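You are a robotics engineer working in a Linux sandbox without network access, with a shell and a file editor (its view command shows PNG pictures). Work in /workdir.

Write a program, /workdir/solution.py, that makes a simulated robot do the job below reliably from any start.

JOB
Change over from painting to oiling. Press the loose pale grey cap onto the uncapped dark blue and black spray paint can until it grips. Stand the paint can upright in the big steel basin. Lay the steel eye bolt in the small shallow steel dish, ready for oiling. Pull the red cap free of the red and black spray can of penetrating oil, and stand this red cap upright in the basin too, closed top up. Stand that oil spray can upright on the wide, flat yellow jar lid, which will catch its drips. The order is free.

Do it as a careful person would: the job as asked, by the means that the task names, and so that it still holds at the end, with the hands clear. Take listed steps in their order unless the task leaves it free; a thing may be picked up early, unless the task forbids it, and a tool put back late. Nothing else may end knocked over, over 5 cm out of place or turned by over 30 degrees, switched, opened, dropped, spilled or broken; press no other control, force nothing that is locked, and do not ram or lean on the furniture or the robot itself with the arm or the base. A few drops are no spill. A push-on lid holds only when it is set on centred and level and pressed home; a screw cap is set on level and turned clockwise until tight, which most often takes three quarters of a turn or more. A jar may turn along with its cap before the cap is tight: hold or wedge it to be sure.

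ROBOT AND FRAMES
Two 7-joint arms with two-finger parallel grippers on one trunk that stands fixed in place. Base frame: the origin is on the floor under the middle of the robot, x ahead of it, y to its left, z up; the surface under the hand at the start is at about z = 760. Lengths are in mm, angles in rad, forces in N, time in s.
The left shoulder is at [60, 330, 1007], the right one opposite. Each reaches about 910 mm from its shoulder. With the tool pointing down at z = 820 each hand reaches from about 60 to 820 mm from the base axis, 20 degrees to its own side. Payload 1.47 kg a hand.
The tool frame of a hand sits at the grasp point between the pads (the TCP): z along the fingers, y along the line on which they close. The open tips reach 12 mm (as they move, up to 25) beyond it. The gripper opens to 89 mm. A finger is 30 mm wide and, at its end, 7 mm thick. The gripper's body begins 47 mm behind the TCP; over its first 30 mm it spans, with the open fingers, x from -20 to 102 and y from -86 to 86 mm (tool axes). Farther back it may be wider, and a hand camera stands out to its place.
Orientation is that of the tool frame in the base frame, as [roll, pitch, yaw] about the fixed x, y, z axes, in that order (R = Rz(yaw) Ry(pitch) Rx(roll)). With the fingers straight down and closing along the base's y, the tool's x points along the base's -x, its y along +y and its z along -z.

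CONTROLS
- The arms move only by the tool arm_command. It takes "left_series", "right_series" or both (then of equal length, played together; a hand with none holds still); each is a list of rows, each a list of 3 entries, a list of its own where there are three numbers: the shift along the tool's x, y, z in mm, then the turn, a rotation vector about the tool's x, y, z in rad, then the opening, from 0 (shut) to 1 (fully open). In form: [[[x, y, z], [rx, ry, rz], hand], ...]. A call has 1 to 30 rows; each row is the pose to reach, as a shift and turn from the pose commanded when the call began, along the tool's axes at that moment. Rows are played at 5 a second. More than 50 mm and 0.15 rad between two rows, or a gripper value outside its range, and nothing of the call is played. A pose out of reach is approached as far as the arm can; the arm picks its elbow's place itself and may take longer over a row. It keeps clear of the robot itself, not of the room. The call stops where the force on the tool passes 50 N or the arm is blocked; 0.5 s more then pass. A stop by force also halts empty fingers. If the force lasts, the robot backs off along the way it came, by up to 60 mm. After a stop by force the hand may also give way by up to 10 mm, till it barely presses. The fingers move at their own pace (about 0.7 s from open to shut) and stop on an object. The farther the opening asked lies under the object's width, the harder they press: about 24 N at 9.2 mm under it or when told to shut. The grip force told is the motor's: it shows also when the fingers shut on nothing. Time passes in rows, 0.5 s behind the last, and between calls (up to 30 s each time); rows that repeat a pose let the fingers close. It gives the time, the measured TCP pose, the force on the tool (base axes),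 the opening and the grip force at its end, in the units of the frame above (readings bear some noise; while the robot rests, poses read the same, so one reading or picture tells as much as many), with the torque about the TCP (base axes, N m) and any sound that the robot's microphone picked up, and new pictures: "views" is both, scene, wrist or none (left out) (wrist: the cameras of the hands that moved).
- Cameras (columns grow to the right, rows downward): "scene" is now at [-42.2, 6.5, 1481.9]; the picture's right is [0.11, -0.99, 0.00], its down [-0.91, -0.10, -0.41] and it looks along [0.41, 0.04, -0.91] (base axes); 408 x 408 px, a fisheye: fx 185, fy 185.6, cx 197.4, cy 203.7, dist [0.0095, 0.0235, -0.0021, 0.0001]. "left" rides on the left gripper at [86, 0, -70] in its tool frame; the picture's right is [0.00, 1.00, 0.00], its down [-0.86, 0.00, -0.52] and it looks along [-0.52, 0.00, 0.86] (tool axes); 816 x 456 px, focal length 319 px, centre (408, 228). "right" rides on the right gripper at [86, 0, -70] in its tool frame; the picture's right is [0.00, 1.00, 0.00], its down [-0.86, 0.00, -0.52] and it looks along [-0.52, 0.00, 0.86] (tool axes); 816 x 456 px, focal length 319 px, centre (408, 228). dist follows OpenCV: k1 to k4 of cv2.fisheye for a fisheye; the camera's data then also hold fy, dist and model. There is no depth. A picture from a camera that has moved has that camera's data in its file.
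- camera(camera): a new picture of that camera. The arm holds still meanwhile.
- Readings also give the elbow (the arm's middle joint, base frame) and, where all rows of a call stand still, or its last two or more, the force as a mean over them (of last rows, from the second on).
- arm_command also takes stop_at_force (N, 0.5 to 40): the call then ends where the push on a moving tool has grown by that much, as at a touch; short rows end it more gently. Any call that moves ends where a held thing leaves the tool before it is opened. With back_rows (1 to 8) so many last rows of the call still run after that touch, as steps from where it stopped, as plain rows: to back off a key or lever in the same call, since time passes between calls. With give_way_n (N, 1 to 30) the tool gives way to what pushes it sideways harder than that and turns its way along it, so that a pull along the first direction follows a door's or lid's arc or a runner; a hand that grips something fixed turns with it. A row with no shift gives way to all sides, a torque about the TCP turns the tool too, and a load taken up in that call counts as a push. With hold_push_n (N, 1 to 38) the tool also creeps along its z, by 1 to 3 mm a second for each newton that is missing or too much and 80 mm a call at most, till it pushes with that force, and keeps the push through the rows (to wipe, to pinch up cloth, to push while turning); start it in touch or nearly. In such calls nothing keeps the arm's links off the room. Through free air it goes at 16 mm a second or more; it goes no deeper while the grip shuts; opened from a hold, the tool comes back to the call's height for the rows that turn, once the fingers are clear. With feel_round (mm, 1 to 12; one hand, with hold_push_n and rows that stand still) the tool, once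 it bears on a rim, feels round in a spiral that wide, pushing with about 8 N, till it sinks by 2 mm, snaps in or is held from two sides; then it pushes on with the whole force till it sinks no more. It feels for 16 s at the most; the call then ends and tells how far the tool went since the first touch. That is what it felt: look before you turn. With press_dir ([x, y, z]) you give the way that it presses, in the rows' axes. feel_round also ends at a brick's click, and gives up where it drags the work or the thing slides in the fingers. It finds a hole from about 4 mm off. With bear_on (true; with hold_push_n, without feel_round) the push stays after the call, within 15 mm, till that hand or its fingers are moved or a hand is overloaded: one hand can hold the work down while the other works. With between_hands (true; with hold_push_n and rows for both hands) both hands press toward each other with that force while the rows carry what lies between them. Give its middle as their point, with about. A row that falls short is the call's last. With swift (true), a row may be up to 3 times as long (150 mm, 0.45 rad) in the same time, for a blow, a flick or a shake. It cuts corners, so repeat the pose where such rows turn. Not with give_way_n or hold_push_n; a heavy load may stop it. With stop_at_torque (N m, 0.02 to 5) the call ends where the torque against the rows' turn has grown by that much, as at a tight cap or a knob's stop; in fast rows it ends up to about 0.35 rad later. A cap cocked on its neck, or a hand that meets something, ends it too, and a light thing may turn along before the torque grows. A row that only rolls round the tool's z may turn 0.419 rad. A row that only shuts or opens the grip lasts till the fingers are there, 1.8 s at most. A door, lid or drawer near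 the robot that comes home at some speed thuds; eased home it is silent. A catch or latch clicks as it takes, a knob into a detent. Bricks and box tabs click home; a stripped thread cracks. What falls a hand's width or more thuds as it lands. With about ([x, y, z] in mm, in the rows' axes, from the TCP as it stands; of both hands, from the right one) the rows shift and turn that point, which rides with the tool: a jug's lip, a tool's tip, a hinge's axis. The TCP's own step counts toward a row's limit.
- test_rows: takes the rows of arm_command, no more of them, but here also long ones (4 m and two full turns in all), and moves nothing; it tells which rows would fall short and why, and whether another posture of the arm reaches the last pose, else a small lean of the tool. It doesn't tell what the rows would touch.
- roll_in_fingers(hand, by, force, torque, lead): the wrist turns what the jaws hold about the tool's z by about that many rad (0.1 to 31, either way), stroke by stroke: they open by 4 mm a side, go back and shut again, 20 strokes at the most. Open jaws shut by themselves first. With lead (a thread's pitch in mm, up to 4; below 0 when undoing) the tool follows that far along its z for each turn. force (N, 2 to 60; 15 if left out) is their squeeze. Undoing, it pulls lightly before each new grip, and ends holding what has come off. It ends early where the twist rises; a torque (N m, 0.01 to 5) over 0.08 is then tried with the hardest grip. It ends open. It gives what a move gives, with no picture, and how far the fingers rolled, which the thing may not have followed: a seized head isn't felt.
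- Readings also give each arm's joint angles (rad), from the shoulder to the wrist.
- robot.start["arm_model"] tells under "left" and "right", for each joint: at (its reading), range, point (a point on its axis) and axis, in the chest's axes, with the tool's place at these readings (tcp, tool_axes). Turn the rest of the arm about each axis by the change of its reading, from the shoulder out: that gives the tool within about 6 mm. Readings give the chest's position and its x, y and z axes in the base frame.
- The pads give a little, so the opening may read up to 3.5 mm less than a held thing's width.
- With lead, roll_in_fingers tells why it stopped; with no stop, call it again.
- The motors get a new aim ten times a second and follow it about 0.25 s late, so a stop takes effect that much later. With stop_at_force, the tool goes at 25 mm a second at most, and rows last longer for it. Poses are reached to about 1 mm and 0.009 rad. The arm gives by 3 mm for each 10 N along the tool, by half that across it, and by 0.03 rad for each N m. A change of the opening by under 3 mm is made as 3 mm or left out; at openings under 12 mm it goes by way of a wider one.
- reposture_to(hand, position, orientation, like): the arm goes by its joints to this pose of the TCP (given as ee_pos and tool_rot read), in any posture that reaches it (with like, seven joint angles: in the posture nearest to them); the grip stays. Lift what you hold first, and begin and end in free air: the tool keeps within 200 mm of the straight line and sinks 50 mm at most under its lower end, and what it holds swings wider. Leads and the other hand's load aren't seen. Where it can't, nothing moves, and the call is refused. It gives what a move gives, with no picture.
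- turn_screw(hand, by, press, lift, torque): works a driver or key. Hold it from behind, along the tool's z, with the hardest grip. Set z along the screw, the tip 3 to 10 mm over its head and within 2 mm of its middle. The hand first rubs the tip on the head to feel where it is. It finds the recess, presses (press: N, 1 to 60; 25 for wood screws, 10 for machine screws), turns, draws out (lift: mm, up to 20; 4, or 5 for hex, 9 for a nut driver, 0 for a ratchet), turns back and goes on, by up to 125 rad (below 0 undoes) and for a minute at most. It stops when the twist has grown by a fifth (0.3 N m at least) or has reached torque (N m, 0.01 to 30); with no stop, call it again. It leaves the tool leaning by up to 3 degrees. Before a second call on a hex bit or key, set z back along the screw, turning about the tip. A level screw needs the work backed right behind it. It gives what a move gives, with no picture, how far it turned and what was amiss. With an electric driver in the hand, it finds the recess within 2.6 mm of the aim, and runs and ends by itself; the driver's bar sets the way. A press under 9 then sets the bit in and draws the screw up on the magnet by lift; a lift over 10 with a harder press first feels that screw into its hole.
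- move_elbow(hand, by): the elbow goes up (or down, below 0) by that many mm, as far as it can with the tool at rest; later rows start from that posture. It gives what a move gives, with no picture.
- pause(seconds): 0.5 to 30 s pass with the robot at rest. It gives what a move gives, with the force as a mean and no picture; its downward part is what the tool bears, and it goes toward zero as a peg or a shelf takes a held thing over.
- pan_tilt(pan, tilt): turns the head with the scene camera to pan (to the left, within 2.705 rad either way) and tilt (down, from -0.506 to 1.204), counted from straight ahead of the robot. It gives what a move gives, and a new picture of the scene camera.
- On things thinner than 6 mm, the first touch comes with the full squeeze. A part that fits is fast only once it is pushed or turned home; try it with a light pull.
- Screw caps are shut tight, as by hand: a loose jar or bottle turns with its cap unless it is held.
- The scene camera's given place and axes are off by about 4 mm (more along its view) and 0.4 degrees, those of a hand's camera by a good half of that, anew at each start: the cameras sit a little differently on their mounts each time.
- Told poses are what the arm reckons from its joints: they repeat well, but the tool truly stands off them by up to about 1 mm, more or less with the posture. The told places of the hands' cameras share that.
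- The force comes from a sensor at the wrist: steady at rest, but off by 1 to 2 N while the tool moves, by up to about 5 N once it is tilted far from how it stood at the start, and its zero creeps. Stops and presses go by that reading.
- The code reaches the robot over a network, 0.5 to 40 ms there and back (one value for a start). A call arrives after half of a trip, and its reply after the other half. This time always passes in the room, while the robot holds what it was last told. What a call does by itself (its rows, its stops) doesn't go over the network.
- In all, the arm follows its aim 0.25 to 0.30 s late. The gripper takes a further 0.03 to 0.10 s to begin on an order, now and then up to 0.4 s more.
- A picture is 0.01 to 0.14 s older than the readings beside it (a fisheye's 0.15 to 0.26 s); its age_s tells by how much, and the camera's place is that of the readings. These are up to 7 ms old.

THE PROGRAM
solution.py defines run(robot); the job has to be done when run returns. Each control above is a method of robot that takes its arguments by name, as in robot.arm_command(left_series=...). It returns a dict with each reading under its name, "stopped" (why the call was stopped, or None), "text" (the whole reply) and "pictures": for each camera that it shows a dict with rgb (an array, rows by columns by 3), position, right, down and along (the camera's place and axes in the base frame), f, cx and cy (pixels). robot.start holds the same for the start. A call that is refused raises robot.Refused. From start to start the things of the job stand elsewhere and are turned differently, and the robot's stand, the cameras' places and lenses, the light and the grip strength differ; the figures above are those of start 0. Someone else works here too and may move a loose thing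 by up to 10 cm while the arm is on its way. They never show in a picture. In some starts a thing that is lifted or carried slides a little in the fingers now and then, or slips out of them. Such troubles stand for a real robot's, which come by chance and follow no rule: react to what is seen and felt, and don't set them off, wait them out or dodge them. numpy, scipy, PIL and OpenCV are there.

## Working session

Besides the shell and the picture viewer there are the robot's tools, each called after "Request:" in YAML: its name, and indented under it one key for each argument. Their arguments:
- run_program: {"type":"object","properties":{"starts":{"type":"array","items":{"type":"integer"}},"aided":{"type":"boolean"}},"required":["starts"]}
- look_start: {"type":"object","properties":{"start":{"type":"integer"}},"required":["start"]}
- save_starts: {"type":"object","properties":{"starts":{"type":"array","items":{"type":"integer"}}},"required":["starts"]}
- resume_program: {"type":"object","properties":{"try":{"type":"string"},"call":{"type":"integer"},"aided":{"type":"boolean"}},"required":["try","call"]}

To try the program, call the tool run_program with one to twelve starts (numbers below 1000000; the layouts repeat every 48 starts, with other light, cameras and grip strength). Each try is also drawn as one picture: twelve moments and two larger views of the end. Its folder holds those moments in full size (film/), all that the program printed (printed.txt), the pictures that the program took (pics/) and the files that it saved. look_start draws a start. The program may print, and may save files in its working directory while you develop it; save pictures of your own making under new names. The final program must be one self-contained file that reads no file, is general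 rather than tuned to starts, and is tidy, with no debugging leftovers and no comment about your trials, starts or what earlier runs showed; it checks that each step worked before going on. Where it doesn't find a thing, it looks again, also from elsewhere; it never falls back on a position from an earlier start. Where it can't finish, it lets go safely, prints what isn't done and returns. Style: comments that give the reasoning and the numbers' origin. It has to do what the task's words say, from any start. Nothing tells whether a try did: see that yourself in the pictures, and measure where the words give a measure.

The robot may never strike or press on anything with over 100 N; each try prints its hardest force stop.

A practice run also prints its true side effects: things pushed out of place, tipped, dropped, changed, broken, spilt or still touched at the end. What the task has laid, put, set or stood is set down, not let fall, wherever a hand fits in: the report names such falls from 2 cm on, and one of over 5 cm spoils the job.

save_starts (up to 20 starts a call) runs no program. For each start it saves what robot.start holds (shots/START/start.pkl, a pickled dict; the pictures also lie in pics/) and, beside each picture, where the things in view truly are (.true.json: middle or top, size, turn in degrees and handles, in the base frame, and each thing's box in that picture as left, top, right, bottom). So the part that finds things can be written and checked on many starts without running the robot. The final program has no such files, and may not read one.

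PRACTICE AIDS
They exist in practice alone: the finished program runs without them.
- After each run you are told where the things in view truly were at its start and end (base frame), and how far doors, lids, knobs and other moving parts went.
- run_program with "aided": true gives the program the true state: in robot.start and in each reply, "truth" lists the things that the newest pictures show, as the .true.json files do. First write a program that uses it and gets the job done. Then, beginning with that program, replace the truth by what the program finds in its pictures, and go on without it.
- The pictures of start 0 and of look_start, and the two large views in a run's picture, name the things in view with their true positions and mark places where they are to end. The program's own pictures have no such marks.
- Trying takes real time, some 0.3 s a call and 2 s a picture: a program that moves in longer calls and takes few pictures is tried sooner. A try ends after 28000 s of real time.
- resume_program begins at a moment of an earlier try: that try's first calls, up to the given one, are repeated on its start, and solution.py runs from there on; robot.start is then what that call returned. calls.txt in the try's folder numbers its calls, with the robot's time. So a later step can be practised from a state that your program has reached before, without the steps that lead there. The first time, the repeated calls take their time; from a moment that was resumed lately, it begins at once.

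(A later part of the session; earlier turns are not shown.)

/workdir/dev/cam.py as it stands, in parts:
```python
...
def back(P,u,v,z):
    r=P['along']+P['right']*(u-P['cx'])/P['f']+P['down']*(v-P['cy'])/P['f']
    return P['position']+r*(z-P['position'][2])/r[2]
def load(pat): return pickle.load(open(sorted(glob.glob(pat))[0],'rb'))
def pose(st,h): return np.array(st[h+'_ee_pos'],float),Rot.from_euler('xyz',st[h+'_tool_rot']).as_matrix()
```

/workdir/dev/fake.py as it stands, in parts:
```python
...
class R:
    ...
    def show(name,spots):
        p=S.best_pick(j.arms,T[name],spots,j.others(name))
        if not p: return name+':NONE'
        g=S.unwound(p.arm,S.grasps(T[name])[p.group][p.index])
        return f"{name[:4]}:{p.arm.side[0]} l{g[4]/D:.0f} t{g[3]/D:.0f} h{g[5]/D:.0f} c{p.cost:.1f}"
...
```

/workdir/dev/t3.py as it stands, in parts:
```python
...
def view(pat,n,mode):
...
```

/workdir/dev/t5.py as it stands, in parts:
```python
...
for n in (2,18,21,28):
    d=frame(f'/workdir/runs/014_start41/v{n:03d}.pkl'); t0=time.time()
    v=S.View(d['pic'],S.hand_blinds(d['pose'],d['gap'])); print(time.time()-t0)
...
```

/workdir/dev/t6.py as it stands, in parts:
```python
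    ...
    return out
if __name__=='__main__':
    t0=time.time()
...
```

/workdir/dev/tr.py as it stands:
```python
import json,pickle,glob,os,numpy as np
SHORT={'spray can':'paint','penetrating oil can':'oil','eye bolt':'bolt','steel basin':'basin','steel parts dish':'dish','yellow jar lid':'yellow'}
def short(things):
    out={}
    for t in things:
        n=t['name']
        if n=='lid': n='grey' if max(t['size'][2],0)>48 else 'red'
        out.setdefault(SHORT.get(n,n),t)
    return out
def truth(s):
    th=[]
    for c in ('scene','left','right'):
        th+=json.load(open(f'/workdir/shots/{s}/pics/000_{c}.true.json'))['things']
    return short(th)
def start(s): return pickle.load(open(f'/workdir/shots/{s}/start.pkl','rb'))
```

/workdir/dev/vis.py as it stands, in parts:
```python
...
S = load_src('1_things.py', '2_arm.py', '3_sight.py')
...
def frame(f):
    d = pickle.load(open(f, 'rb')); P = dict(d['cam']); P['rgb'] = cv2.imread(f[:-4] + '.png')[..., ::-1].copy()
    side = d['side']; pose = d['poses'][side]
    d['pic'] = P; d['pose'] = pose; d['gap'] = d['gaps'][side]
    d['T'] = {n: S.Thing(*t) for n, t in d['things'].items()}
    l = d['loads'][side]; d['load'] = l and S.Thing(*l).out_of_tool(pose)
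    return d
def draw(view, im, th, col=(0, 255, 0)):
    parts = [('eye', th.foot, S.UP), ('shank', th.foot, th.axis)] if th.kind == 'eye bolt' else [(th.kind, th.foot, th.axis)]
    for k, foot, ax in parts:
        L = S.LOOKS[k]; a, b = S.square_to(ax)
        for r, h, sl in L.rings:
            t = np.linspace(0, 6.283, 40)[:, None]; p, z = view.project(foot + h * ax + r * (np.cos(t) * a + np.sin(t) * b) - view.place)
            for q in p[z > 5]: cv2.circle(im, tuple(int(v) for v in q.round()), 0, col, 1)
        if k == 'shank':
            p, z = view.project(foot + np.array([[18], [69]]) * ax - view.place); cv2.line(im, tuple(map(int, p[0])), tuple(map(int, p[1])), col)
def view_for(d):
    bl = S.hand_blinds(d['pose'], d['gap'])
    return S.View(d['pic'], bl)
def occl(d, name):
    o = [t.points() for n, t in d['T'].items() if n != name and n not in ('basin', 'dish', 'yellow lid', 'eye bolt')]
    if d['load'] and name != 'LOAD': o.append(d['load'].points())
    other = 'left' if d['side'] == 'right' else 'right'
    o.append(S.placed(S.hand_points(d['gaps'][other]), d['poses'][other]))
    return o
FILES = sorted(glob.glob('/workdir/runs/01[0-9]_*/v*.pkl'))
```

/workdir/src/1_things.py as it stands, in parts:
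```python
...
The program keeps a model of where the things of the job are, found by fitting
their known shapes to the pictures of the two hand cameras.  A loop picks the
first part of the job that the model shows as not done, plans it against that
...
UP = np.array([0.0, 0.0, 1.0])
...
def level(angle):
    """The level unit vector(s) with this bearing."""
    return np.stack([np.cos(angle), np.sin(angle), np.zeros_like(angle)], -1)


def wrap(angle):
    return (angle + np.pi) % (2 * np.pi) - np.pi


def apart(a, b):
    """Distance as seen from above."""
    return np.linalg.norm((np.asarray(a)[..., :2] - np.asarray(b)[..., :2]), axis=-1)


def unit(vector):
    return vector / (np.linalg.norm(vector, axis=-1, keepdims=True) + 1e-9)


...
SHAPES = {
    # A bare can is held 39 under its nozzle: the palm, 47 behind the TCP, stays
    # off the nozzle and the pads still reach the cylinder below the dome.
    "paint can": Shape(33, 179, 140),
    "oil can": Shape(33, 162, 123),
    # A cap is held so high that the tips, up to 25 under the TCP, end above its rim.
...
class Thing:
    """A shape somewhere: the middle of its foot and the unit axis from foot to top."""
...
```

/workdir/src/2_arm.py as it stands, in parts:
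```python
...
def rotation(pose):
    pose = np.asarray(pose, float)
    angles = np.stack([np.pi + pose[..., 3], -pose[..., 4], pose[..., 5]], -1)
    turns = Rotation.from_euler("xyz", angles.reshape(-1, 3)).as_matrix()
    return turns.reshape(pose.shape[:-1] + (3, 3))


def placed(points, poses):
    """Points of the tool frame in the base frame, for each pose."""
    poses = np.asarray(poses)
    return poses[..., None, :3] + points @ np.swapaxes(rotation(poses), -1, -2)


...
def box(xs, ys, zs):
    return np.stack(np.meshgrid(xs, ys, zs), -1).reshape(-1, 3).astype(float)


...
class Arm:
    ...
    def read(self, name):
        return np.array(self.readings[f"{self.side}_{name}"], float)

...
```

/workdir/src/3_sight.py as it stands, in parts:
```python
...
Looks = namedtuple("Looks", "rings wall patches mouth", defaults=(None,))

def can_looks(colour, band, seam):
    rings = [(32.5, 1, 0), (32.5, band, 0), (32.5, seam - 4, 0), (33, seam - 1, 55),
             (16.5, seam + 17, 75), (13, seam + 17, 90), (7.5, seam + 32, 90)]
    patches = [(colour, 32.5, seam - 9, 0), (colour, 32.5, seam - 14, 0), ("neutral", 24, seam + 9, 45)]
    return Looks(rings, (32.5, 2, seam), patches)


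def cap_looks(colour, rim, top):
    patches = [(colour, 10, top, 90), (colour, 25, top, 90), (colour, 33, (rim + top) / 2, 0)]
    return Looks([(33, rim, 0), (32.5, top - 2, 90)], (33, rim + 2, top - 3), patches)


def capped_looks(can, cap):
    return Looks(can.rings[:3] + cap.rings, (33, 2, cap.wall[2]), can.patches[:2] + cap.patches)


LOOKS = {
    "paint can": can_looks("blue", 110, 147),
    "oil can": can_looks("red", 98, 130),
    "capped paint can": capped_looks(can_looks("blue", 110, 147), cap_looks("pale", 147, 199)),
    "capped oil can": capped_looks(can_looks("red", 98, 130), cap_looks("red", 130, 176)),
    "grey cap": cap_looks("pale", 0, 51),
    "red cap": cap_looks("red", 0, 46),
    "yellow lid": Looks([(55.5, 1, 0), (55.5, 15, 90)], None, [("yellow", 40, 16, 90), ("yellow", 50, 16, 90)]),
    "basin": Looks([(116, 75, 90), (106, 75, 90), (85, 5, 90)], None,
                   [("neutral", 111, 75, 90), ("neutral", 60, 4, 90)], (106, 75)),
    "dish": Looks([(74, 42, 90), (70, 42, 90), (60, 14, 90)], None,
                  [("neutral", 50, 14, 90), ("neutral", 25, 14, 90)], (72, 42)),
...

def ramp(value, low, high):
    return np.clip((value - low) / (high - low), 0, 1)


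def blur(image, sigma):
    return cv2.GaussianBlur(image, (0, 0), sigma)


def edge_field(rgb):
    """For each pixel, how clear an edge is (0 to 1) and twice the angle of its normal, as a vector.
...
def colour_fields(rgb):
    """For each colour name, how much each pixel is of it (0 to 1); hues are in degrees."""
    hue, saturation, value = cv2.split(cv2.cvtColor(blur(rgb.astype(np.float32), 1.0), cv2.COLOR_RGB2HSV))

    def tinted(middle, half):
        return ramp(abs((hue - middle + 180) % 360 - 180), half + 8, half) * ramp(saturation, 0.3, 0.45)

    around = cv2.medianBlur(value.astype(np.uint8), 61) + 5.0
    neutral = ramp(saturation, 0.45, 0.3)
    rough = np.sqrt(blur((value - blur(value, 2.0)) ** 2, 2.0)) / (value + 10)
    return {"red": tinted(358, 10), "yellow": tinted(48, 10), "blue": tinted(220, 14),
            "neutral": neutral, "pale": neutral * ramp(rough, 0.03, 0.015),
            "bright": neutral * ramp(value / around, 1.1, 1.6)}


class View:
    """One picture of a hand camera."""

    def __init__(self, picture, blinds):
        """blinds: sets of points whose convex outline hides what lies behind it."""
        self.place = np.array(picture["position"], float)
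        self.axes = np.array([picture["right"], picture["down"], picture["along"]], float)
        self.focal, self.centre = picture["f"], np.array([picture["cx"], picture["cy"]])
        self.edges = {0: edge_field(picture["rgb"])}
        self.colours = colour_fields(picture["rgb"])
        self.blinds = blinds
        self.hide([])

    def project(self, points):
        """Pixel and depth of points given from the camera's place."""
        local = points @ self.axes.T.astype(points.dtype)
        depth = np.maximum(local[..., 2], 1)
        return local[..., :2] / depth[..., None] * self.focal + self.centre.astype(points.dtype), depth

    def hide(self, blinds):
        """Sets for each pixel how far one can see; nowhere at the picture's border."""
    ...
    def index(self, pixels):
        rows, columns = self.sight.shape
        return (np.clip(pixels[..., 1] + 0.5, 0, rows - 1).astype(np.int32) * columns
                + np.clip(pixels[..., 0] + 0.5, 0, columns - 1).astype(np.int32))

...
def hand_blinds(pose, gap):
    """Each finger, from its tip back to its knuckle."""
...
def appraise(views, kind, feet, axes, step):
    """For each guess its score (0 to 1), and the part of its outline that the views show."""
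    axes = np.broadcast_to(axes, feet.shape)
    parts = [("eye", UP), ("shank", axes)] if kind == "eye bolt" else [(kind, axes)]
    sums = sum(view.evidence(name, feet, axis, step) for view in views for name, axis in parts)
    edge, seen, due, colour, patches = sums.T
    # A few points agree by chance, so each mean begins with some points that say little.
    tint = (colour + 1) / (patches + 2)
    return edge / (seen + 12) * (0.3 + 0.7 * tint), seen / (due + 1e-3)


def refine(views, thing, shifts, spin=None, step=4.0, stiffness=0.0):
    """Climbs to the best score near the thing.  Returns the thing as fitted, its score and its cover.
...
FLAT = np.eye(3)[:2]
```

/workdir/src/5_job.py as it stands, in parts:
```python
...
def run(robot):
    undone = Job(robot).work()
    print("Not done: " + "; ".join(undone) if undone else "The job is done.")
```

```bash
cd /workdir/dev && cat > calib.py <<'E'
"""per run and camera: extrinsic correction from truth (analysis only)"""
from vis import *
from scipy.optimize import least_squares
from scipy.spatial.transform import Rotation as Rot
H={'yellow lid':15,'basin':60,'dish':35,'eye bolt':0,'grey cap':40,'red cap':35,'paint can':140,'oil can':125,'capped paint can':180,'capped oil can':160}
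def corrected(P,x):
    A=np.array([P['right'],P['down'],P['along']]); Q=dict(P)
    Q['position']=np.array(P['position'])+x[:3]@A
    Q['right'],Q['down'],Q['along']=Rot.from_rotvec(x[3:6]).as_matrix()@A; return Q
def pj(P,X):
    A=np.array([P['right'],P['down'],P['along']]); l=A@(X-P['position']); return l[:2]/l[2]*P['f'],l[2]
if __name__=='__main__':
    R=pickle.load(open('/tmp/R.pkl','rb')); G={}; D={}
    for r in R:
        if r[7]<0.7 or r[6]<0.27: continue
        d=D.setdefault(r[0],pickle.load(open(r[0],'rb')))
        G.setdefault((r[0].rsplit('/',1)[0],d['side']),[]).append((d['cam'],r[3]+[0,0,H[r[2]]],np.array(d['things'][r[1]][1])+[0,0,H[r[2]]]))
    C={}
    for k,L in G.items():
        obs=[pj(P,a) for P,a,b in L]
        def res(x): return np.r_[np.concatenate([(pj(corrected(P,x),b)[0]-o[0])*o[1]/319 for (P,a,b),o in zip(L,obs)]),x[:3]/10,x[3:]*20]
        x=least_squares(res,np.zeros(6),loss='soft_l1').x; C[k]=x
        print(k[0][-8:],k[1][0],x[:3].round(1),np.degrees(x[3:]).round(2),np.percentile(abs(res(x)[:-6]),[50,90]).round(1),end=' | ')
    pickle.dump(C,open('/workdir/dev/C.pkl','wb'))
E
python calib.py | fold -w 200
cat >> vis.py <<'E'
def cal(f, d):
    from calib import corrected
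    C = pickle.load(open('/workdir/dev/C.pkl', 'rb')); k = (f.rsplit('/', 1)[0], d['side'])
    if k in C: d['pic'] = corrected(d['pic'], C[k])
    return d
E
cat > t7.py <<'E'
from vis import *
from multiprocessing import Pool
cv2.setNumThreads(1)
RNG={'paint can':(40,190),'oil can':(40,190),'capped paint can':(40,210),'capped oil can':(40,190),'grey cap':(40,60),'red cap':(40,60),'basin':(125,85),'dish':(85,50),'yellow lid':(65,25)}
def job(f):
    d=cal(f,frame(f)); v=view_for(d); out={}
    for n,th in d['T'].items():
        if n not in d['truth'] or n=='eye bolt': continue
        v.hide(occl(d,n))
        if S.appraise([v],th.kind,th.foot[None],th.axis,1)[1][0]<0.6: continue
        th=S.refine([v],th,S.FLAT,step=0.5).thing
        R,Hh=RNG[th.kind]; r,h,a=np.meshgrid(np.arange(1,R,1.),np.arange(0,Hh,1.),np.linspace(0,6.283,24,endpoint=False))
        p=th.foot-v.place+np.stack([r*np.cos(a),r*np.sin(a),h],-1); t=np.stack([-np.sin(a),np.cos(a),0*a],-1)
        px,z=v.project(p); run=v.project(p+t)[0]-px; run/=np.linalg.norm(run,axis=-1,keepdims=True)+1e-9; i=v.index(px); e=v.edges[0].reshape(-1,2)[i]
        ok=z<v.sight.ravel()[i]
        ag=e[...,0]*(run[...,1]**2-run[...,0]**2)-e[...,1]*2*run[...,0]*run[...,1]
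        out[th.kind]=np.stack([(ag*ok).sum(-1),ok.sum(-1)])
    return out
if __name__=='__main__':
    A={}
    for o in Pool(2).map(job,FILES):
        for k,x in o.items(): A[k]=A.get(k,0)+x
    M=np.zeros((900,1500,3),np.uint8); x0=0;y0=0
    from scipy.ndimage import maximum_filter
    for k in RNG:
        m=A[k][0]/(A[k][1]+1); pk=np.argwhere((m==maximum_filter(m,(7,3)))&(m>0.2))
        print(k,' '.join(f'(r{c+1},h{r}:{m[r,c]:.2f})' for r,c in sorted(pk.tolist(),key=lambda q:-m[q[0],q[1]])[:9]))
        im=cv2.applyColorMap(cv2.resize(np.clip(m[::-1]*400,0,255).astype(np.uint8),None,fx=4,fy=4,interpolation=0),cv2.COLORMAP_INFERNO)
        if k=='basin': x0=680;y0=260
        if k=='dish': x0=680;y0=610
        M[y0:y0+im.shape[0],x0:x0+im.shape[1]]=im; x0+=im.shape[1]+10
    cv2.imwrite('m1.png',M[:850,:1300])
E
python t7.py
```

```text
0_start1 l [ 3.6 -1.6 -3.9] [ 0.01 -0.    0.36] [0.8 2.1] | 0_start1 r [-0.3  1.5 -0.3] [-0.11 -0.07 -0.03] [0.7 1.9] | _start21 l [-1.8  1.9 -0.1] [0.15 0.08 0.26] [0.5 1.9] | _start21 r [0.9 0.2 1.3
] [-0.17 -0.02 -0.25] [0.5 1.4] | 0_start3 l [-2.1 -1.   1.9] [-0.21  0.08  0.36] [0.6 2.4] | 0_start3 r [ 2.1 -0.7 -1. ] [-0.01  0.   -0.03] [0.4 1.9] | 0_start6 l [ 0.5  1.4 -1.4] [ 0.26  0.22 -0.16
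] [0.5 1.5] | 0_start6 r [2.3 2.3 2.2] [-0.36 -0.37 -0.3 ] [0.5 2.6] | 2_start3 l [-2.6 -0.4  2. ] [-0.28 -0.    0.32] [0.7 1.8] | 2_start3 r [ 1.8 -0.8 -2. ] [ 0.02 -0.1  -0.04] [0.5 1.9] | 3_start2 
l [-2.1  1.   0. ] [ 0.01 -0.16  0.1 ] [0.7 2.1] | 3_start2 r [-6.9 -4.1 -3.5] [ 0.6  -0.13  0.11] [0.9 3. ] | _start12 l [-0.6 -0.3  1.2] [-0.09  0.22 -0.05] [0.6 1.7] | _start12 r [ 2.3  0.8 -1.6] [
 0.19 -0.   -0.15] [0.7 1.6] | _start18 l [ 1.6 -1.1 -1.2] [ 0.3  -0.11 -0.1 ] [0.6 2.1] | _start18 r [-0.3  1.4  2. ] [ 0.02 -0.04 -0.3 ] [0.5 1.7] | _start20 l [-0.   0.4 -1.1] [-0.08  0.19 -0.09] [
0.5 2.2] | _start20 r [ 3.  -0.5 -1.8] [ 0.18 -0.04  0.11] [0.6 2.5] | _start32 l [-0.2 -2.6 -1. ] [ 0.18  0.49 -0.09] [0.7 2.4] | _start32 r [ 1.1 -4.2 -1.3] [ 0.23 -0.17 -0.06] [0.5 1.8] | _start38 
l [ 0.8 -1.3 -0.2] [ 0.03 -0.07 -0.45] [0.5 1.8] | _start38 r [0.9 0.4 1.1] [ 0.09 -0.15 -0.07] [0.7 1.9] | 4_start4 l [ 2.3  2.8 -0.9] [0.11 0.09 0.02] [0.6 2. ] | 4_start4 r [-1.5  0.9  3.6] [ 0.06 
-0.09  0.25] [0.5 1.8] | _start40 l [ 2.2 -0.4  2.1] [-0.01  0.05 -0.13] [0.8 2.3] | _start40 r [0.6 2.7 1.1] [ 0.13 -0.28  0.06] [0.7 1.8] | _start41 l [ 2.8 -0.1  0.3] [ 0.1   0.02 -0.03] [0.6 2.1] 
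| _start41 r [-1.9 -0.2  0. ] [ 0.26 -0.04 -0.2 ] [0.5 1.6] | 4_start7 l [-1.   2.   0.2] [0.45 0.01 0.1 ] [0.6 1.7] | 4_start7 r [-0.6  1.2  4.2] [-0.03  0.09  0.  ] [0.3 1.5] | 4_start8 l [-0.4 -0.3
  3.7] [0.07 0.28 0.28] [0.6 2. ] | 4_start8 r [ 1.7 -1.1  3. ] [-0.26 -0.17 -0.31] [0.3 1.5] | paint can (r8,h174:0.53) (r13,h164:0.49) (r16,h163:0.42) (r32,h145:0.40) (r15,h167:0.40) (r26,h155:0.39) (r28,h137:0.27) (r34,h132:0.26) (r33,h14:0.23)
oil can (r13,h147:0.58) (r8,h157:0.57) (r25,h139:0.55) (r16,h146:0.46) (r32,h125:0.44) (r13,h140:0.36) (r33,h116:0.34) (r28,h123:0.31) (r33,h106:0.28)
capped paint can (r32,h195:0.46) (r33,h147:0.21) (r34,h152:0.21)
capped oil can (r32,h171:0.42) (r33,h130:0.26) (r33,h15:0.21)
grey cap (r32,h49:0.66) (r33,h1:0.27) (r33,h15:0.24)
red cap (r31,h43:0.59) (r33,h1:0.30)
basin (r106,h73:0.69) (r115,h75:0.65) (r84,h9:0.64) (r76,h0:0.26) (r75,h16:0.25) (r91,h1:0.24)
dish (r74,h42:0.48) (r70,h42:0.43) (r62,h17:0.40) (r62,h13:0.39) (r79,h34:0.22) (r73,h4:0.22)
yellow lid (r55,h15:0.72) (r56,h1:0.46) (r41,h17:0.21)
```

View /workdir/dev/m1.png

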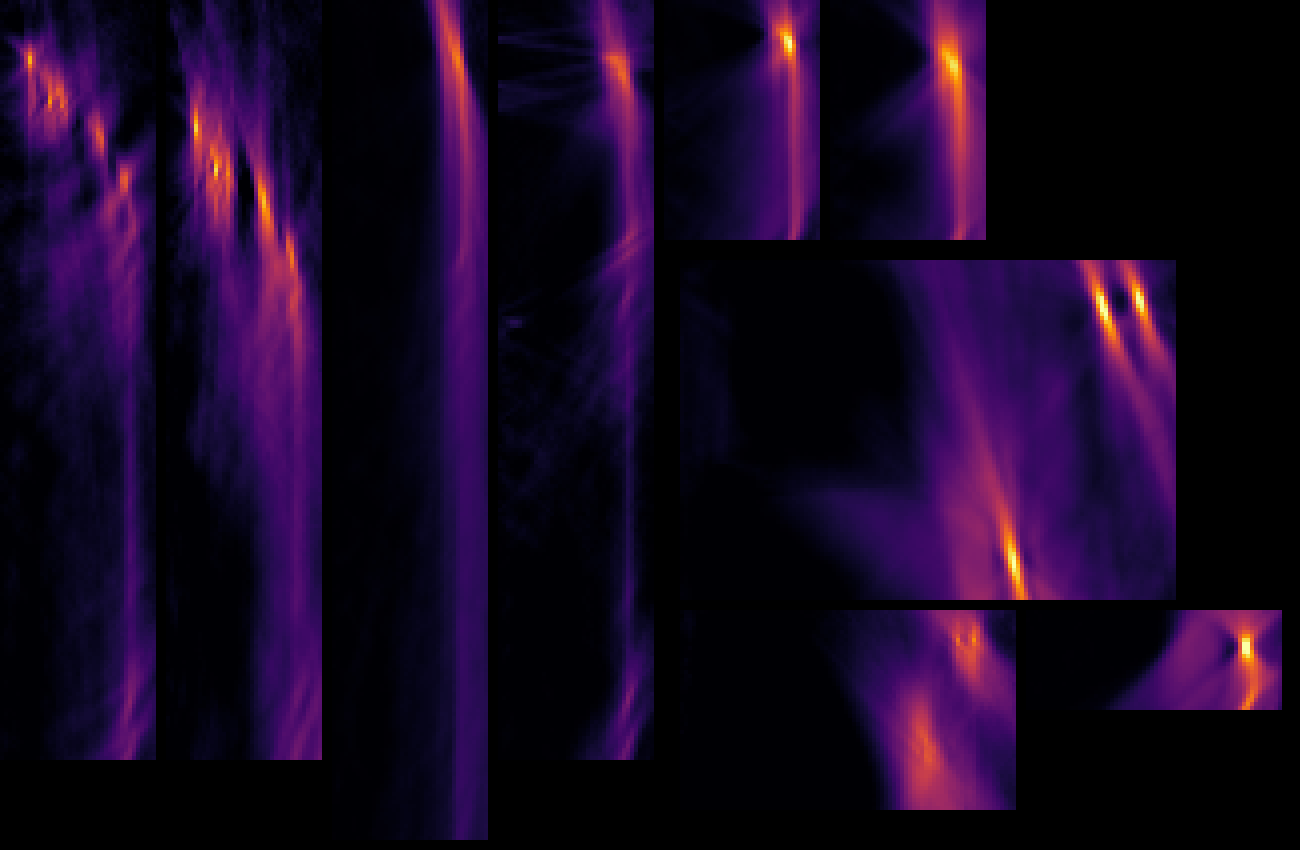

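```bash
cd /workdir/dev && cat > t8.py <<'E'
from vis import *
A=0
for f in FILES:
    if '014_start41' not in f: continue
    d=frame(f)
    if d['side']=='left' and d['gap']>88: A=A+d['pic']['rgb'].astype(float); n=locals().get('n',0)+1
A=(A/n)[270:456,150:330]; A=np.clip(A*2,0,255).astype(np.uint8)
A=cv2.resize(A,None,fx=4,fy=4,interpolation=cv2.INTER_CUBIC)
for x in range(160,330,20): cv2.putText(A,str(x),((x-150)*4-12,12),0,0.4,(255,255,0)); cv2.line(A,((x-150)*4+2,14),((x-150)*4+2,24),(255,255,0))
for y in range(280,456,20): cv2.putText(A,str(y),(0,(y-270)*4+6),0,0.4,(255,255,0)); cv2.line(A,(28,(y-270)*4+2),(38,(y-270)*4+2),(255,255,0))
cv2.imwrite('m1.png',A[...,::-1]); print(n)
E
python t8.py
```

```text
21
```

View /workdir/dev/m1.png

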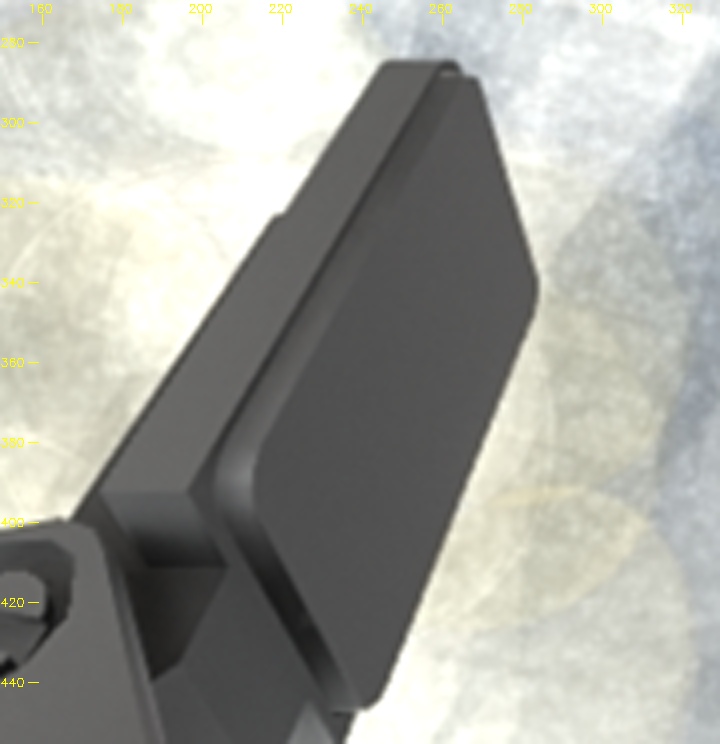

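```bash
cd /workdir/dev && cat > t9.py <<'E'
from vis import *
from tr import start
import itertools
P=start(0)['pictures']['left']; s0=start(0)
from scipy.spatial.transform import Rotation as Rot
Rt=Rot.from_euler('xyz',s0['left_tool_rot']).as_matrix()
A=np.array([P['right'],P['down'],P['along']])@Rt; c=(np.array(P['position'])-s0['left_ee_pos'])@Rt; print(A,c)
c2=c+np.array([2.8,-0.1,0.3])@A
def bp(u,v,ax,val):
    r=np.array([(u-408)/319,(v-228)/319,1])@A; return c2+r*(val-c2[ax])/r[ax]
SEG=np.array([[bp(246,284.5,0,14),bp(263,284.5,0,14)],[bp(270,291,1,-44.4),bp(284,338,1,-44.4)],[bp(283,348,1,-44.4),bp(246,441,1,-44.4)],[bp(244,286,0,14),bp(221,322,0,14)],[bp(217,325,0,14),bp(169,396,0,14)]])
def fit(field,SEG):
    seg=np.vstack([SEG,SEG*[1,-1,1]]); t=np.linspace(0,1,12)[:,None,None]
    pts=((seg[:,0]*(1-t)+seg[:,1]*t-c)@A.T).reshape(-1,3); ends=(seg-c)@A.T; run=np.diff(ends[...,:2]/ends[...,2:],axis=1)[:,0]; run/=np.linalg.norm(run,axis=1,keepdims=True); run=np.tile(run,(12,1))
    want=np.stack([run[:,1]**2-run[:,0]**2,-2*run[:,0]*run[:,1]],1); best=np.zeros(3)
    for step,n,sig in((1.0,9,1.5),(0.25,4,0.5)):
        f=cv2.GaussianBlur(field,(0,0),sig); g=best+step*(np.indices([2*n+1]*3).reshape(3,-1).T-n)
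        l=pts-g[:,None]; px=np.round(l[...,:2]/l[...,2:]*319+[408,228]).astype(int)
        sc=(f[px[...,1].clip(0,455),px[...,0]]*want).sum(-1).mean(-1); best=g[sc.argmax()]
    return best,sc.max()
X=[]
for s in range(48):
    st=start(s)
    for side in('left','right'): X.append(np.r_[fit(S.edge_field(st['pictures'][side]['rgb']),SEG)])
X=np.array(X); print('mean',X.mean(0),'sd',X.std(0),'min',X.min(0),'max',X.max(0))
SEG2=SEG-X.mean(0)[:3]@A; SEG2[...,1]*=-1; print(SEG2.round(1).tolist())
C=pickle.load(open('C.pkl','rb')); D=[]
for (run,side),x in C.items():
    s=int(run.split('start')[1]); b=X[2*s+(side=='right'),:3]-X.mean(0)[:3]
    # the shift that the truth-based fit has at 150 mm in front of the camera
    p=np.array([0,40,150.]); eq=p-Rot.from_rotvec(x[3:]).as_matrix()@(p-x[:3]); D.append(np.r_[eq,eq-b])
D=np.array(D); print('truth-based sd',D[:,:3].std(0),'after finger calibration: mean',D[:,3:].mean(0),'sd',D[:,3:].std(0),'max',abs(D[:,3:]).max(0))
E
python t9.py
```

```text
[[ 0.    1.   -0.  ]
 [-0.86 -0.   -0.52]
 [-0.52  0.    0.86]] [ 86.5    0.35 -70.9 ]
mean [-0.55  0.7   3.39  0.62] sd [1.52 1.42 2.74 0.04] min [-4.75 -2.75 -4.75  0.39] max [2.5  3.75 9.5  0.69]
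[[[16.4, 51.0, 9.7], [16.4, 45.3, 9.6]], [[12.9, 43.9, 10.2], [-11.1, 43.9, 10.2]], [[-13.6, 43.9, 7.6], [-13.5, 43.9, -25.1]], [[16.4, 51.4, 8.9], [16.4, 51.3, -6.9]], [[16.4, 51.9, -8.0], [16.4, 52.2, -29.4]]]
truth-based sd [2.12 1.63 2.05] after finger calibration: mean [0.16 0.3  0.68] sd [0.8  1.07 0.86] max [2.21 2.67 2.75]
```

```bash
cd /workdir && python - <<'E'
p='src/3_sight.py'; s=open(p).read()
s=s.replace('''(33, seam - 1, 55),
             (16.5, seam + 17, 75), (13, seam + 17, 90), (7.5, seam + 32, 90)]''','''(32.3, seam - 2, 55),
             (25.5, seam + 9, 50), (16, seam + 16, 70), (13, seam + 17, 80), (8, seam + 27.5, 80)]''')
s=s.replace("(32.5, top - 2, 90)], (33, rim + 2, top - 3)","(31.8, top - 3, 90)], (32.8, rim + 2, top - 4)")
s=s.replace("can.rings[:3] + cap.rings, (33, 2,","can.rings[:3] + cap.rings, (32.6, 2,")
s=s.replace("(55.5, 15, 90)]","(55, 15, 90)]").replace("[(116, 75, 90), (106, 75, 90), (85, 5, 90)]","[(115.3, 75, 90), (106, 74, 90), (84, 9, 90)]").replace("(106, 75)),","(106, 74)),").replace("(60, 14, 90)], None","(62, 15, 90)], None")
s=s.replace('''    def __init__(self, picture, blinds):
        """blinds: sets of points whose convex outline hides what lies behind it."""''','''    def __init__(self, picture, blinds):
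        """blinds: sets of points, the convex outline of each hiding what lies behind it."""''')
s+='''

# Straight edges of a fully open finger, as pairs of ends in the tool frame: its
# tip, the tip and the far side of its pad, and two stretches of its back.
FINGER_EDGES = np.array([[[16.4, 51.0, 9.7], [16.4, 45.3, 9.6]],
                         [[12.9, 43.9, 10.2], [-11.1, 43.9, 10.2]],
                         [[-13.6, 43.9, 7.6], [-13.5, 43.9, -25.1]],
                         [[16.4, 51.4, 8.9], [16.4, 51.3, -6.9]],
                         [[16.4, 51.9, -8.0], [16.4, 52.2, -29.4]]])


def mount_error(view, edges, pose):
    """How far the camera sits off its told place, in its own axes, from where the fingers show."""
    ends = placed(np.vstack([FINGER_EDGES, FINGER_EDGES * [1, -1, 1]]), pose) - view.place
    points = np.linspace(ends[:, 0], ends[:, 1], 12)
    x, y = unit(np.diff(view.project(ends)[0], axis=1)[:, 0]).T
    normal = np.stack([y * y - x * x, -2 * x * y], 1)
    best = np.zeros(3)
    for step, reach in (1.2, 9), (0.3, 4):
        guesses = best + step * box(*[np.arange(-reach, reach + 1)] * 3)
        pixels = view.project(points - (guesses @ view.axes)[:, None, None])[0]
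        found = blur(edges, 1.5 * step).reshape(-1, 2)[view.index(pixels)]
        best = guesses[np.argmax((found * normal).sum((1, 2, 3)))]
    return best


def peaks(places, scores, count, spacing):
    """Indices of the best scores whose places are at least the spacing apart."""
    scores, found = scores.copy(), []
    while len(found) < count and scores.max() > 0:
        found.append(np.argmax(scores))
        scores[apart(places, places[found[-1]]) < spacing] = 0
    return found


def hunt(views, kind, places, axes, step):
    """The best sighting of a kind with its middle over one of the places and one of the axes."""
    def scan(kind, feet, axes):
        return np.concatenate([appraise(views, kind, feet[i:i + 2000], axes[i:i + 2000], step)[0]
                               for i in range(0, len(feet), 2000)])

    if kind == "eye bolt":  # the eye looks the same from all sides, so it is sought first
        places = places[peaks(places, scan("eye", places, np.tile(UP, (len(places), 1))), 30, 12)]
    feet, axes = np.repeat(places, len(axes), 0), np.tile(axes, (len(places), 1))
    if not len(feet):
        return None
    if kind != "eye bolt":
        feet = feet - axes * [1, 1, 0] * SHAPES[kind].length / 2
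    found = [refine(views, Thing(kind, feet[i], axes[i]), FLAT, None if abs(axes[i, 2]) > 0.5 else UP, step / 2)
             for i in peaks(feet, scan(kind, feet, axes), 5, 25)]
    return max(found, key=lambda sighting: sighting.score, default=None)
'''
open(p,'w').write(s)
E
cd dev && cat >> vis.py <<'E'
from tr import start as _start
_ME = {}
def start_pose(st, side):
    r, p, y = st[side + '_tool_rot']; return np.r_[st[side + '_ee_pos'], S.wrap(r - np.pi), -p, y]
def mount(s, side):
    if (s, side) not in _ME:
        st = _start(s); v = S.View(st['pictures'][side], []); _ME[s, side] = S.mount_error(v, v.edges[0], start_pose(st, side))
    return _ME[s, side]
def cview(pic, pose, gap, s, side):
    v = S.View(pic, S.hand_blinds(pose, gap)); v.place = v.place + mount(s, side) @ v.axes; v.hide([]); return v
def view_for(d): return cview(d['pic'], d['pose'], d['gap'], d['start'], d['side'])
_frame = frame
def frame(f):
    d = _frame(f); d['start'] = int(f.rsplit('/', 1)[0].split('start')[1]); return d
E
python t6.py
cat > t10.py <<'E'
from vis import *
from multiprocessing import Pool
cv2.setNumThreads(1)
def job(run):
    ds=[frame(run+f'/v00{i}.pkl') for i in(1,2)]; s=ds[0]['start']; st=_st(s); T=ds[1]['T']
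    V=[view_for(d) for d in ds]+[cview(st['pictures'][k],start_pose(st,k),89,s,k) for k in('left','right')]
    out=[]; found={}
    for n in('basin','dish','yellow lid','oil can','paint can','grey cap','eye bolt'):
        t0=time.time(); th=T[n]; step=4 if n=='eye bolt' else 8
        for v in V: v.hide([t.points() for k,t in found.items() if 'ca' in k])
        g=S.box(np.arange(150,960,step),np.arange(-500,750,step),[th.foot[2]])
        axes=S.level(np.arange(36)*10*S.DEG) if n=='eye bolt' else S.UP[None]
        a=S.hunt(V,th.kind,g,axes,step); t=time.time()-t0
        far=np.all([S.apart(g,o.foot)>o.shape.radius+th.shape.radius-5 for o in list(found.values())+[th]],0)
        b=S.hunt(V,th.kind,g[far],axes,step); found[n]=th
        out.append((n,np.linalg.norm(a.thing.middle-th.middle),a.score,b.score,t,b.thing.foot[:2]-T['basin'].foot[:2]+[520,-280]))
    return out
from tr import start as _st
if __name__=='__main__':
    runs=sorted(glob.glob('/workdir/runs/01[0-9]_*'))[::2]; R=Pool(2).map(job,runs)
    for i in range(7):
        r=[x[i] for x in R]; print(r[0][0],'t',round(r[0][4],1)); print('  err',np.array([x[1] for x in r]).round(1)); print('  sc ',np.array([x[2] for x in r])); print('  fp ',np.array([x[3] for x in r]),max(r,key=lambda x:x[3])[5].round())
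E
python t10.py
```

```text
659 31.859403133392334
basin             d>  0 n= 30 err [3.3 5.  6.1 6.3] score [0.26 0.29 0.33 0.45 0.61]
basin             d>300 n=162 err [ 3.4  5.9  9.1 10.4] score [0.19 0.45 0.59 0.72 0.83]
capped oil can    d>  0 n= 67 err [2.6 4.3 6.7 8.4] score [0.25 0.29 0.34 0.47 0.62]
capped oil can    d>300 n= 49 err [3.9 7.1 8.8 9.4] score [0.36 0.37 0.39 0.43 0.49]
capped paint can  d>  0 n= 70 err [2.7 4.1 4.7 5. ] score [0.36 0.38 0.47 0.58 0.68]
capped paint can  d>300 n= 37 err [3.4 5.3 7.9 8.1] score [0.3  0.32 0.34 0.4  0.61]
dish              d>  0 n= 58 err [2.3 3.9 6.5 6.5] score [0.3  0.33 0.37 0.43 0.48]
dish              d>300 n=118 err [3.1 5.4 6.4 8.4] score [0.25 0.34 0.4  0.45 0.5 ]
eye bolt          d>  0 n= 85 err [1.6 3.3 4.9 5. ] score [0.29 0.31 0.37 0.52 0.59]
eye bolt          d>300 n=284 err [ 2.7  5.3  7.6 10. ] score [0.15 0.16 0.24 0.53 0.64]
grey cap          d>  0 n= 39 err [2.3 3.8 4.3 4.4] score [0.44 0.47 0.49 0.61 0.68]
grey cap          d>300 n=123 err [ 2.8  5.3  9.2 12.4] score [0.27 0.34 0.39 0.48 0.64]
oil can           d>  0 n= 46 err [1.7 2.7 4.4 5.6] score [0.32 0.32 0.36 0.42 0.48]
oil can           d>300 n= 43 err [2.8 5.  6.1 6.1] score [0.29 0.29 0.3  0.38 0.43]
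paint can         d>  0 n= 58 err [ 3.1 14.9 24.  26.4] score [0.3  0.31 0.33 0.41 0.51]
paint can         d>300 n= 63 err [ 4.7 10.8 27.  35.9] score [0.22 0.25 0.34 0.4  0.44]
red cap           d>  0 n= 33 err [2.4 3.9 4.9 5.1] score [0.39 0.41 0.44 0.58 0.63]
red cap           d>300 n=149 err [2.7 4.5 6.4 8.3] score [0.24 0.32 0.41 0.53 0.63]
yellow lid        d>  0 n= 45 err [2.3 3.3 3.6 3.6] score [0.42 0.43 0.46 0.5  0.56]
yellow lid        d>300 n=215 err [ 2.4  4.1  7.7 10.7] score [0.37 0.49 0.54 0.61 0.66]
basin t 1.0
  err [0.5 4.1 4.1 4.6 0.5 4.5 1.5 1.8]
  sc  [0.41 0.49 0.49 0.46 0.6  0.43 0.45 0.49]
  fp  [0.18 0.2  0.2  0.19 0.2  0.25 0.22 0.16] [906. 604.]
dish t 0.8
  err [3.6 2.1 2.1 0.7 4.6 1.  3.6 4.2]
  sc  [0.38 0.42 0.42 0.36 0.4  0.41 0.38 0.34]
  fp  [0.23 0.17 0.17 0.26 0.19 0.45 0.26 0.18] [944. 652.]
yellow lid t 0.5
  err [2.1 2.1 2.1 2.2 1.1 3.6 4.3 0.7]
  sc  [0.52 0.51 0.51 0.4  0.63 0.4  0.46 0.6 ]
  fp  [0.18 0.1  0.1  0.08 0.07 0.09 0.07 0.2 ] [ 171. -454.]
oil can t 1.3
  err [1.4 2.5 2.5 1.5 5.9 9.1 2.1 1.6]
  sc  [0.38 0.35 0.35 0.37 0.36 0.32 0.34 0.42]
  fp  [0.23 0.18 0.18 0.15 0.14 0.22 0.12 0.2 ] [ 272. -471.]
paint can t 1.5
  err [4.  2.  2.  4.3 2.1 3.4 3.4 4.1]
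  sc  [0.3  0.24 0.24 0.27 0.28 0.25 0.31 0.35]
  fp  [0.22 0.19 0.19 0.2  0.16 0.2  0.1  0.21] [ 273. -470.]
grey cap t 0.6
  err [1.4 1.8 1.8 2.5 1.1 3.6 0.5 0.7]
  sc  [0.37 0.37 0.37 0.35 0.44 0.34 0.41 0.41]
  fp  [0.19 0.17 0.17 0.18 0.18 0.17 0.11 0.2 ] [ 161. -434.]
eye bolt t 1.2
  err [2.6 1.  1.  1.8 0.9 4.  2.6 0.6]
  sc  [0.37 0.39 0.39 0.45 0.55 0.49 0.47 0.45]
  fp  [0.3  0.23 0.23 0.23 0.3  0.34 0.25 0.3 ] [ 892. -132.]
```

```bash
cd /workdir/dev && cat > t11.py <<'E'
from vis import *
R=pickle.load(open('/tmp/R.pkl','rb'))
E=[]
for r in R:
    if r[8]<300 and r[7]>0.6 and np.linalg.norm(r[5])<7:
        d=pickle.load(open(r[0],'rb')); pose=d['poses'][d['side']]; h=pose[5]
        E.append((d['side']=='left',r[5]@S.level(h),r[5]@S.level(h+np.pi/2),r[5][0],r[5][1]))
E=np.array(E,float)
for s in(0,1): print(s,E[E[:,0]==s].mean(0)[1:],E[E[:,0]==s].std(0)[1:])
bad=sorted([r for r in R if r[7]>0.5],key=lambda r:-np.linalg.norm(r[5]))[:12]; ims=[]
for r in bad:
    d=frame(r[0]); v=view_for(d); im=d['pic']['rgb'][...,::-1].copy()
    draw(v,im,S.Thing(r[2],r[3],r[4]),(255,0,255)); draw(v,im,d['T'][r[1]],(0,255,0))
    c=v.project(d['T'][r[1]].middle-v.place)[0].astype(int); x=np.clip(c[0]-120,0,816-240); y=np.clip(c[1]-120,0,456-240)
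    im=cv2.resize(im[y:y+240,x:x+240],None,fx=1.5,fy=1.5); cv2.putText(im,f'{r[0][-14:-4]} {r[2]} {np.linalg.norm(r[5]):.0f} s{r[6]:.2f} c{r[7]:.2f}',(2,12),0,0.4,(0,255,255)); ims.append(im)
cv2.imwrite('m1.png',np.vstack([np.hstack(ims[i:i+4]) for i in(0,4,8)]))
E
python t11.py
```

```text
0 [1.23 0.75 0.74 1.26] [1.8  1.73 1.74 1.77]
1 [ 1.36  0.19  1.03 -0.37] [1.47 1.41 1.28 1.79]
```

View /workdir/dev/m1.png

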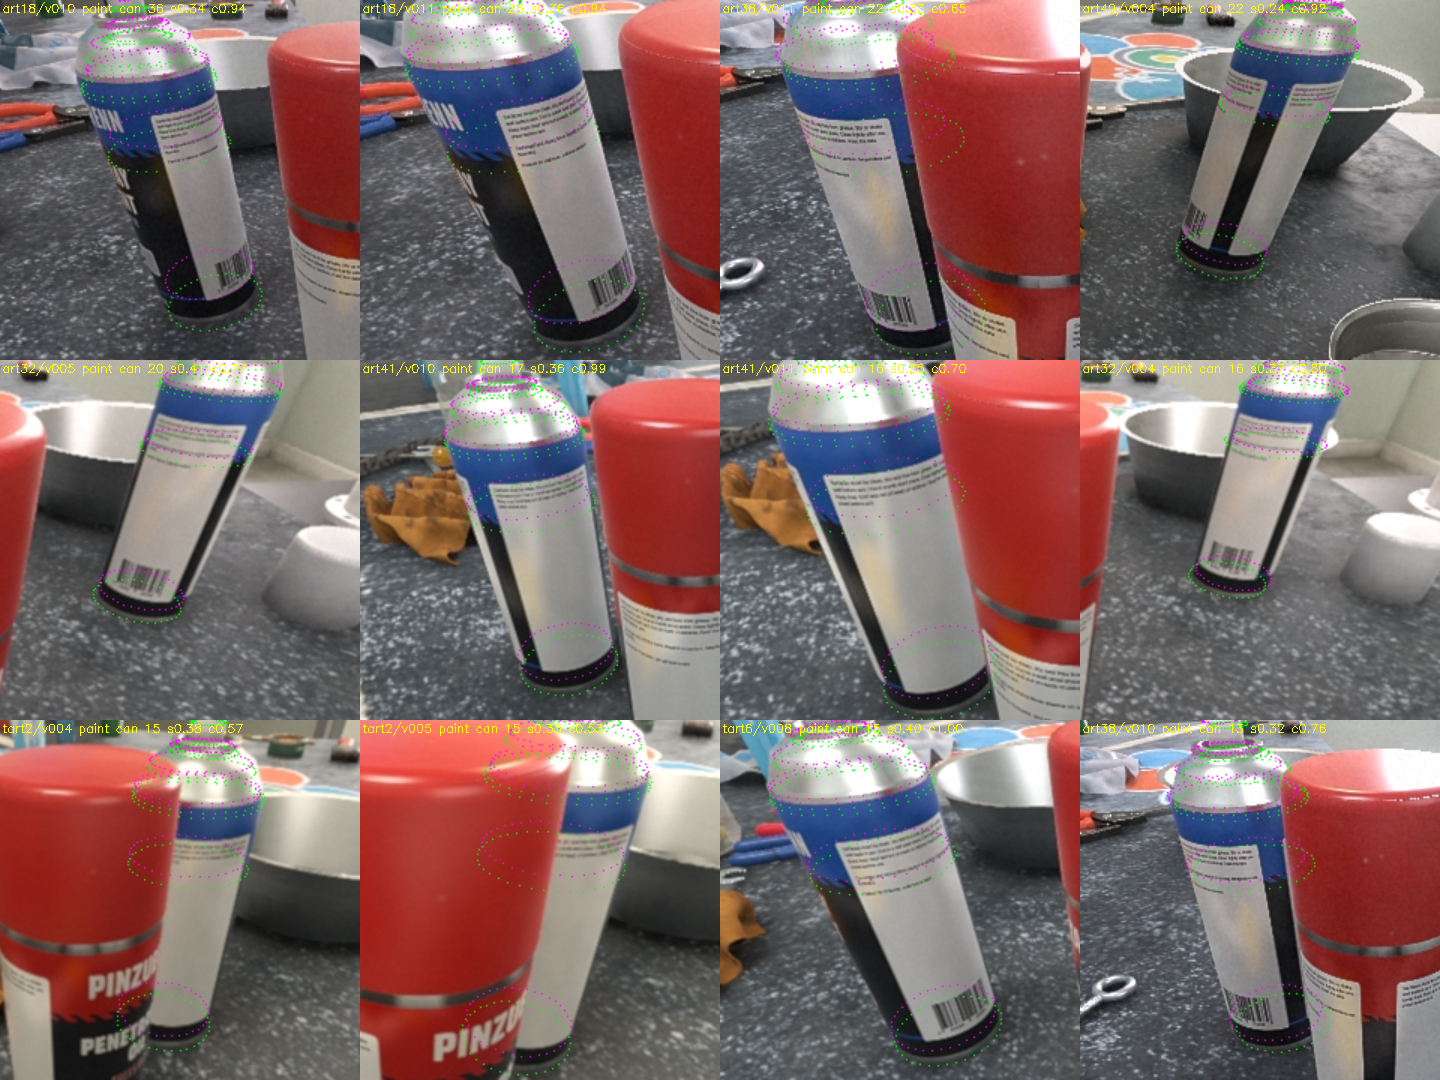

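```bash
cd /workdir && python - <<'E'
p='src/3_sight.py'; s=open(p).read()
a=s.index("def can_looks"); b=s.index("def ramp(")
s=s[:a]+'''def can_looks(colour, seam):
    """The label's panel and top edge, then seam, dome, cup and nozzle; a coloured band under the seam."""
    rings = [(32.5, 1, 0), (32.5, 14, 0), (32.5, seam - 4, 0), (32.3, seam - 2, 55), (25.5, seam + 9, 50),
             (16, seam + 16, 70), (13, seam + 17, 80), (8, seam + 27.5, 80)]
    return Looks(rings, (32.5, 2, seam), [(colour, 32.5, seam - height, 0) for height in (8, 11, 14)])


def cap_looks(colour, rim, top):
    patches = [(colour, 10, top, 90), (colour, 24, top, 90), (colour, 33, (rim + top) / 2, 0)]
    return Looks([(33, rim, 0), (31.8, top - 3, 90)], (32.8, rim + 2, top - 4), patches)


def capped_looks(can, cap):
    return Looks(can.rings[:3] + cap.rings, (32.6, 2, cap.wall[2]), can.patches + cap.patches)


LOOKS = {
    "paint can": can_looks("blue", 147),
    "oil can": can_looks("red", 130),
    "capped paint can": capped_looks(can_looks("blue", 147), cap_looks("pale", 147, 199)),
    "capped oil can": capped_looks(can_looks("red", 130), cap_looks("red", 130, 176)),
    "grey cap": cap_looks("pale", 0, 51),
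    "red cap": cap_looks("red", 0, 46),
    "yellow lid": Looks([(55.5, 1, 0), (55, 15, 90)], None, [("yellow", 40, 16, 90), ("yellow", 50, 16, 90)]),
    "basin": Looks([(115.3, 75, 90), (106, 74, 90), (84, 9, 90)], None,
                   [("pale", 40, 4, 90), ("pale", 70, 4, 90)], (106, 74)),
    "dish": Looks([(74, 42, 90), (70, 42, 90), (62, 15, 90)], None,
                  [("pale", 25, 14, 90), ("pale", 48, 14, 90)], (72, 42)),
    "eye": Looks([(16, 0, 90), (8.5, 0, 90)], None, [("bright", 12.2, 2, 90)]),
    "shank": Looks([], (3.6, 18, 69), [("bright", 0, height, 180) for height in range(20, 69, 8)]),
}


'''+s[b:]
s=s.replace("tint = (colour + 1) / (patches + 2)","tint = (colour + 1.5) / (patches + 2)").replace("(0.3 + 0.7 * tint)","(0.2 + 0.8 * tint)")
s=s.replace('''            "neutral": neutral, "pale": neutral * ramp(rough, 0.03, 0.015),''','''            "pale": neutral * ramp(rough, 0.04, 0.02) * ramp(value / np.median(value), 0.7, 1.1),''')
s=s.replace("neutral = ramp(saturation, 0.45, 0.3)","neutral = ramp(saturation, 0.35, 0.22)")
open(p,'w').write(s)
E
cd dev; cat > t12.py <<'E'
from vis import *
from calib import H
R=pickle.load(open('/tmp/R.pkl','rb')); A=[];B=[]
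for r in R:
    if r[8]<330 and r[7]>0.6 and np.linalg.norm(r[5])<7:
        d=pickle.load(open(r[0],'rb')); pose=d['poses'][d['side']]; ray=r[3]+[0,0,H[r[2]]]-d['cam']['position']
        if abs(ray[:2]).max()>-ray[2]*1.2: continue
        M=(np.eye(3)-np.outer(ray/ray[2],[0,0,1]))[:2]@S.rotation(pose); A.append(M); B.append(r[5][:2])
A=np.vstack(A);B=np.concatenate(B); x=np.linalg.lstsq(A,B)[0]; print(x,B.std(),(B-A@x).std())
E
python t6.py >/dev/null; python t12.py
```

```text
[ 1.4  -0.44 -0.4 ] 1.6582935207110614 1.558878563703675
```

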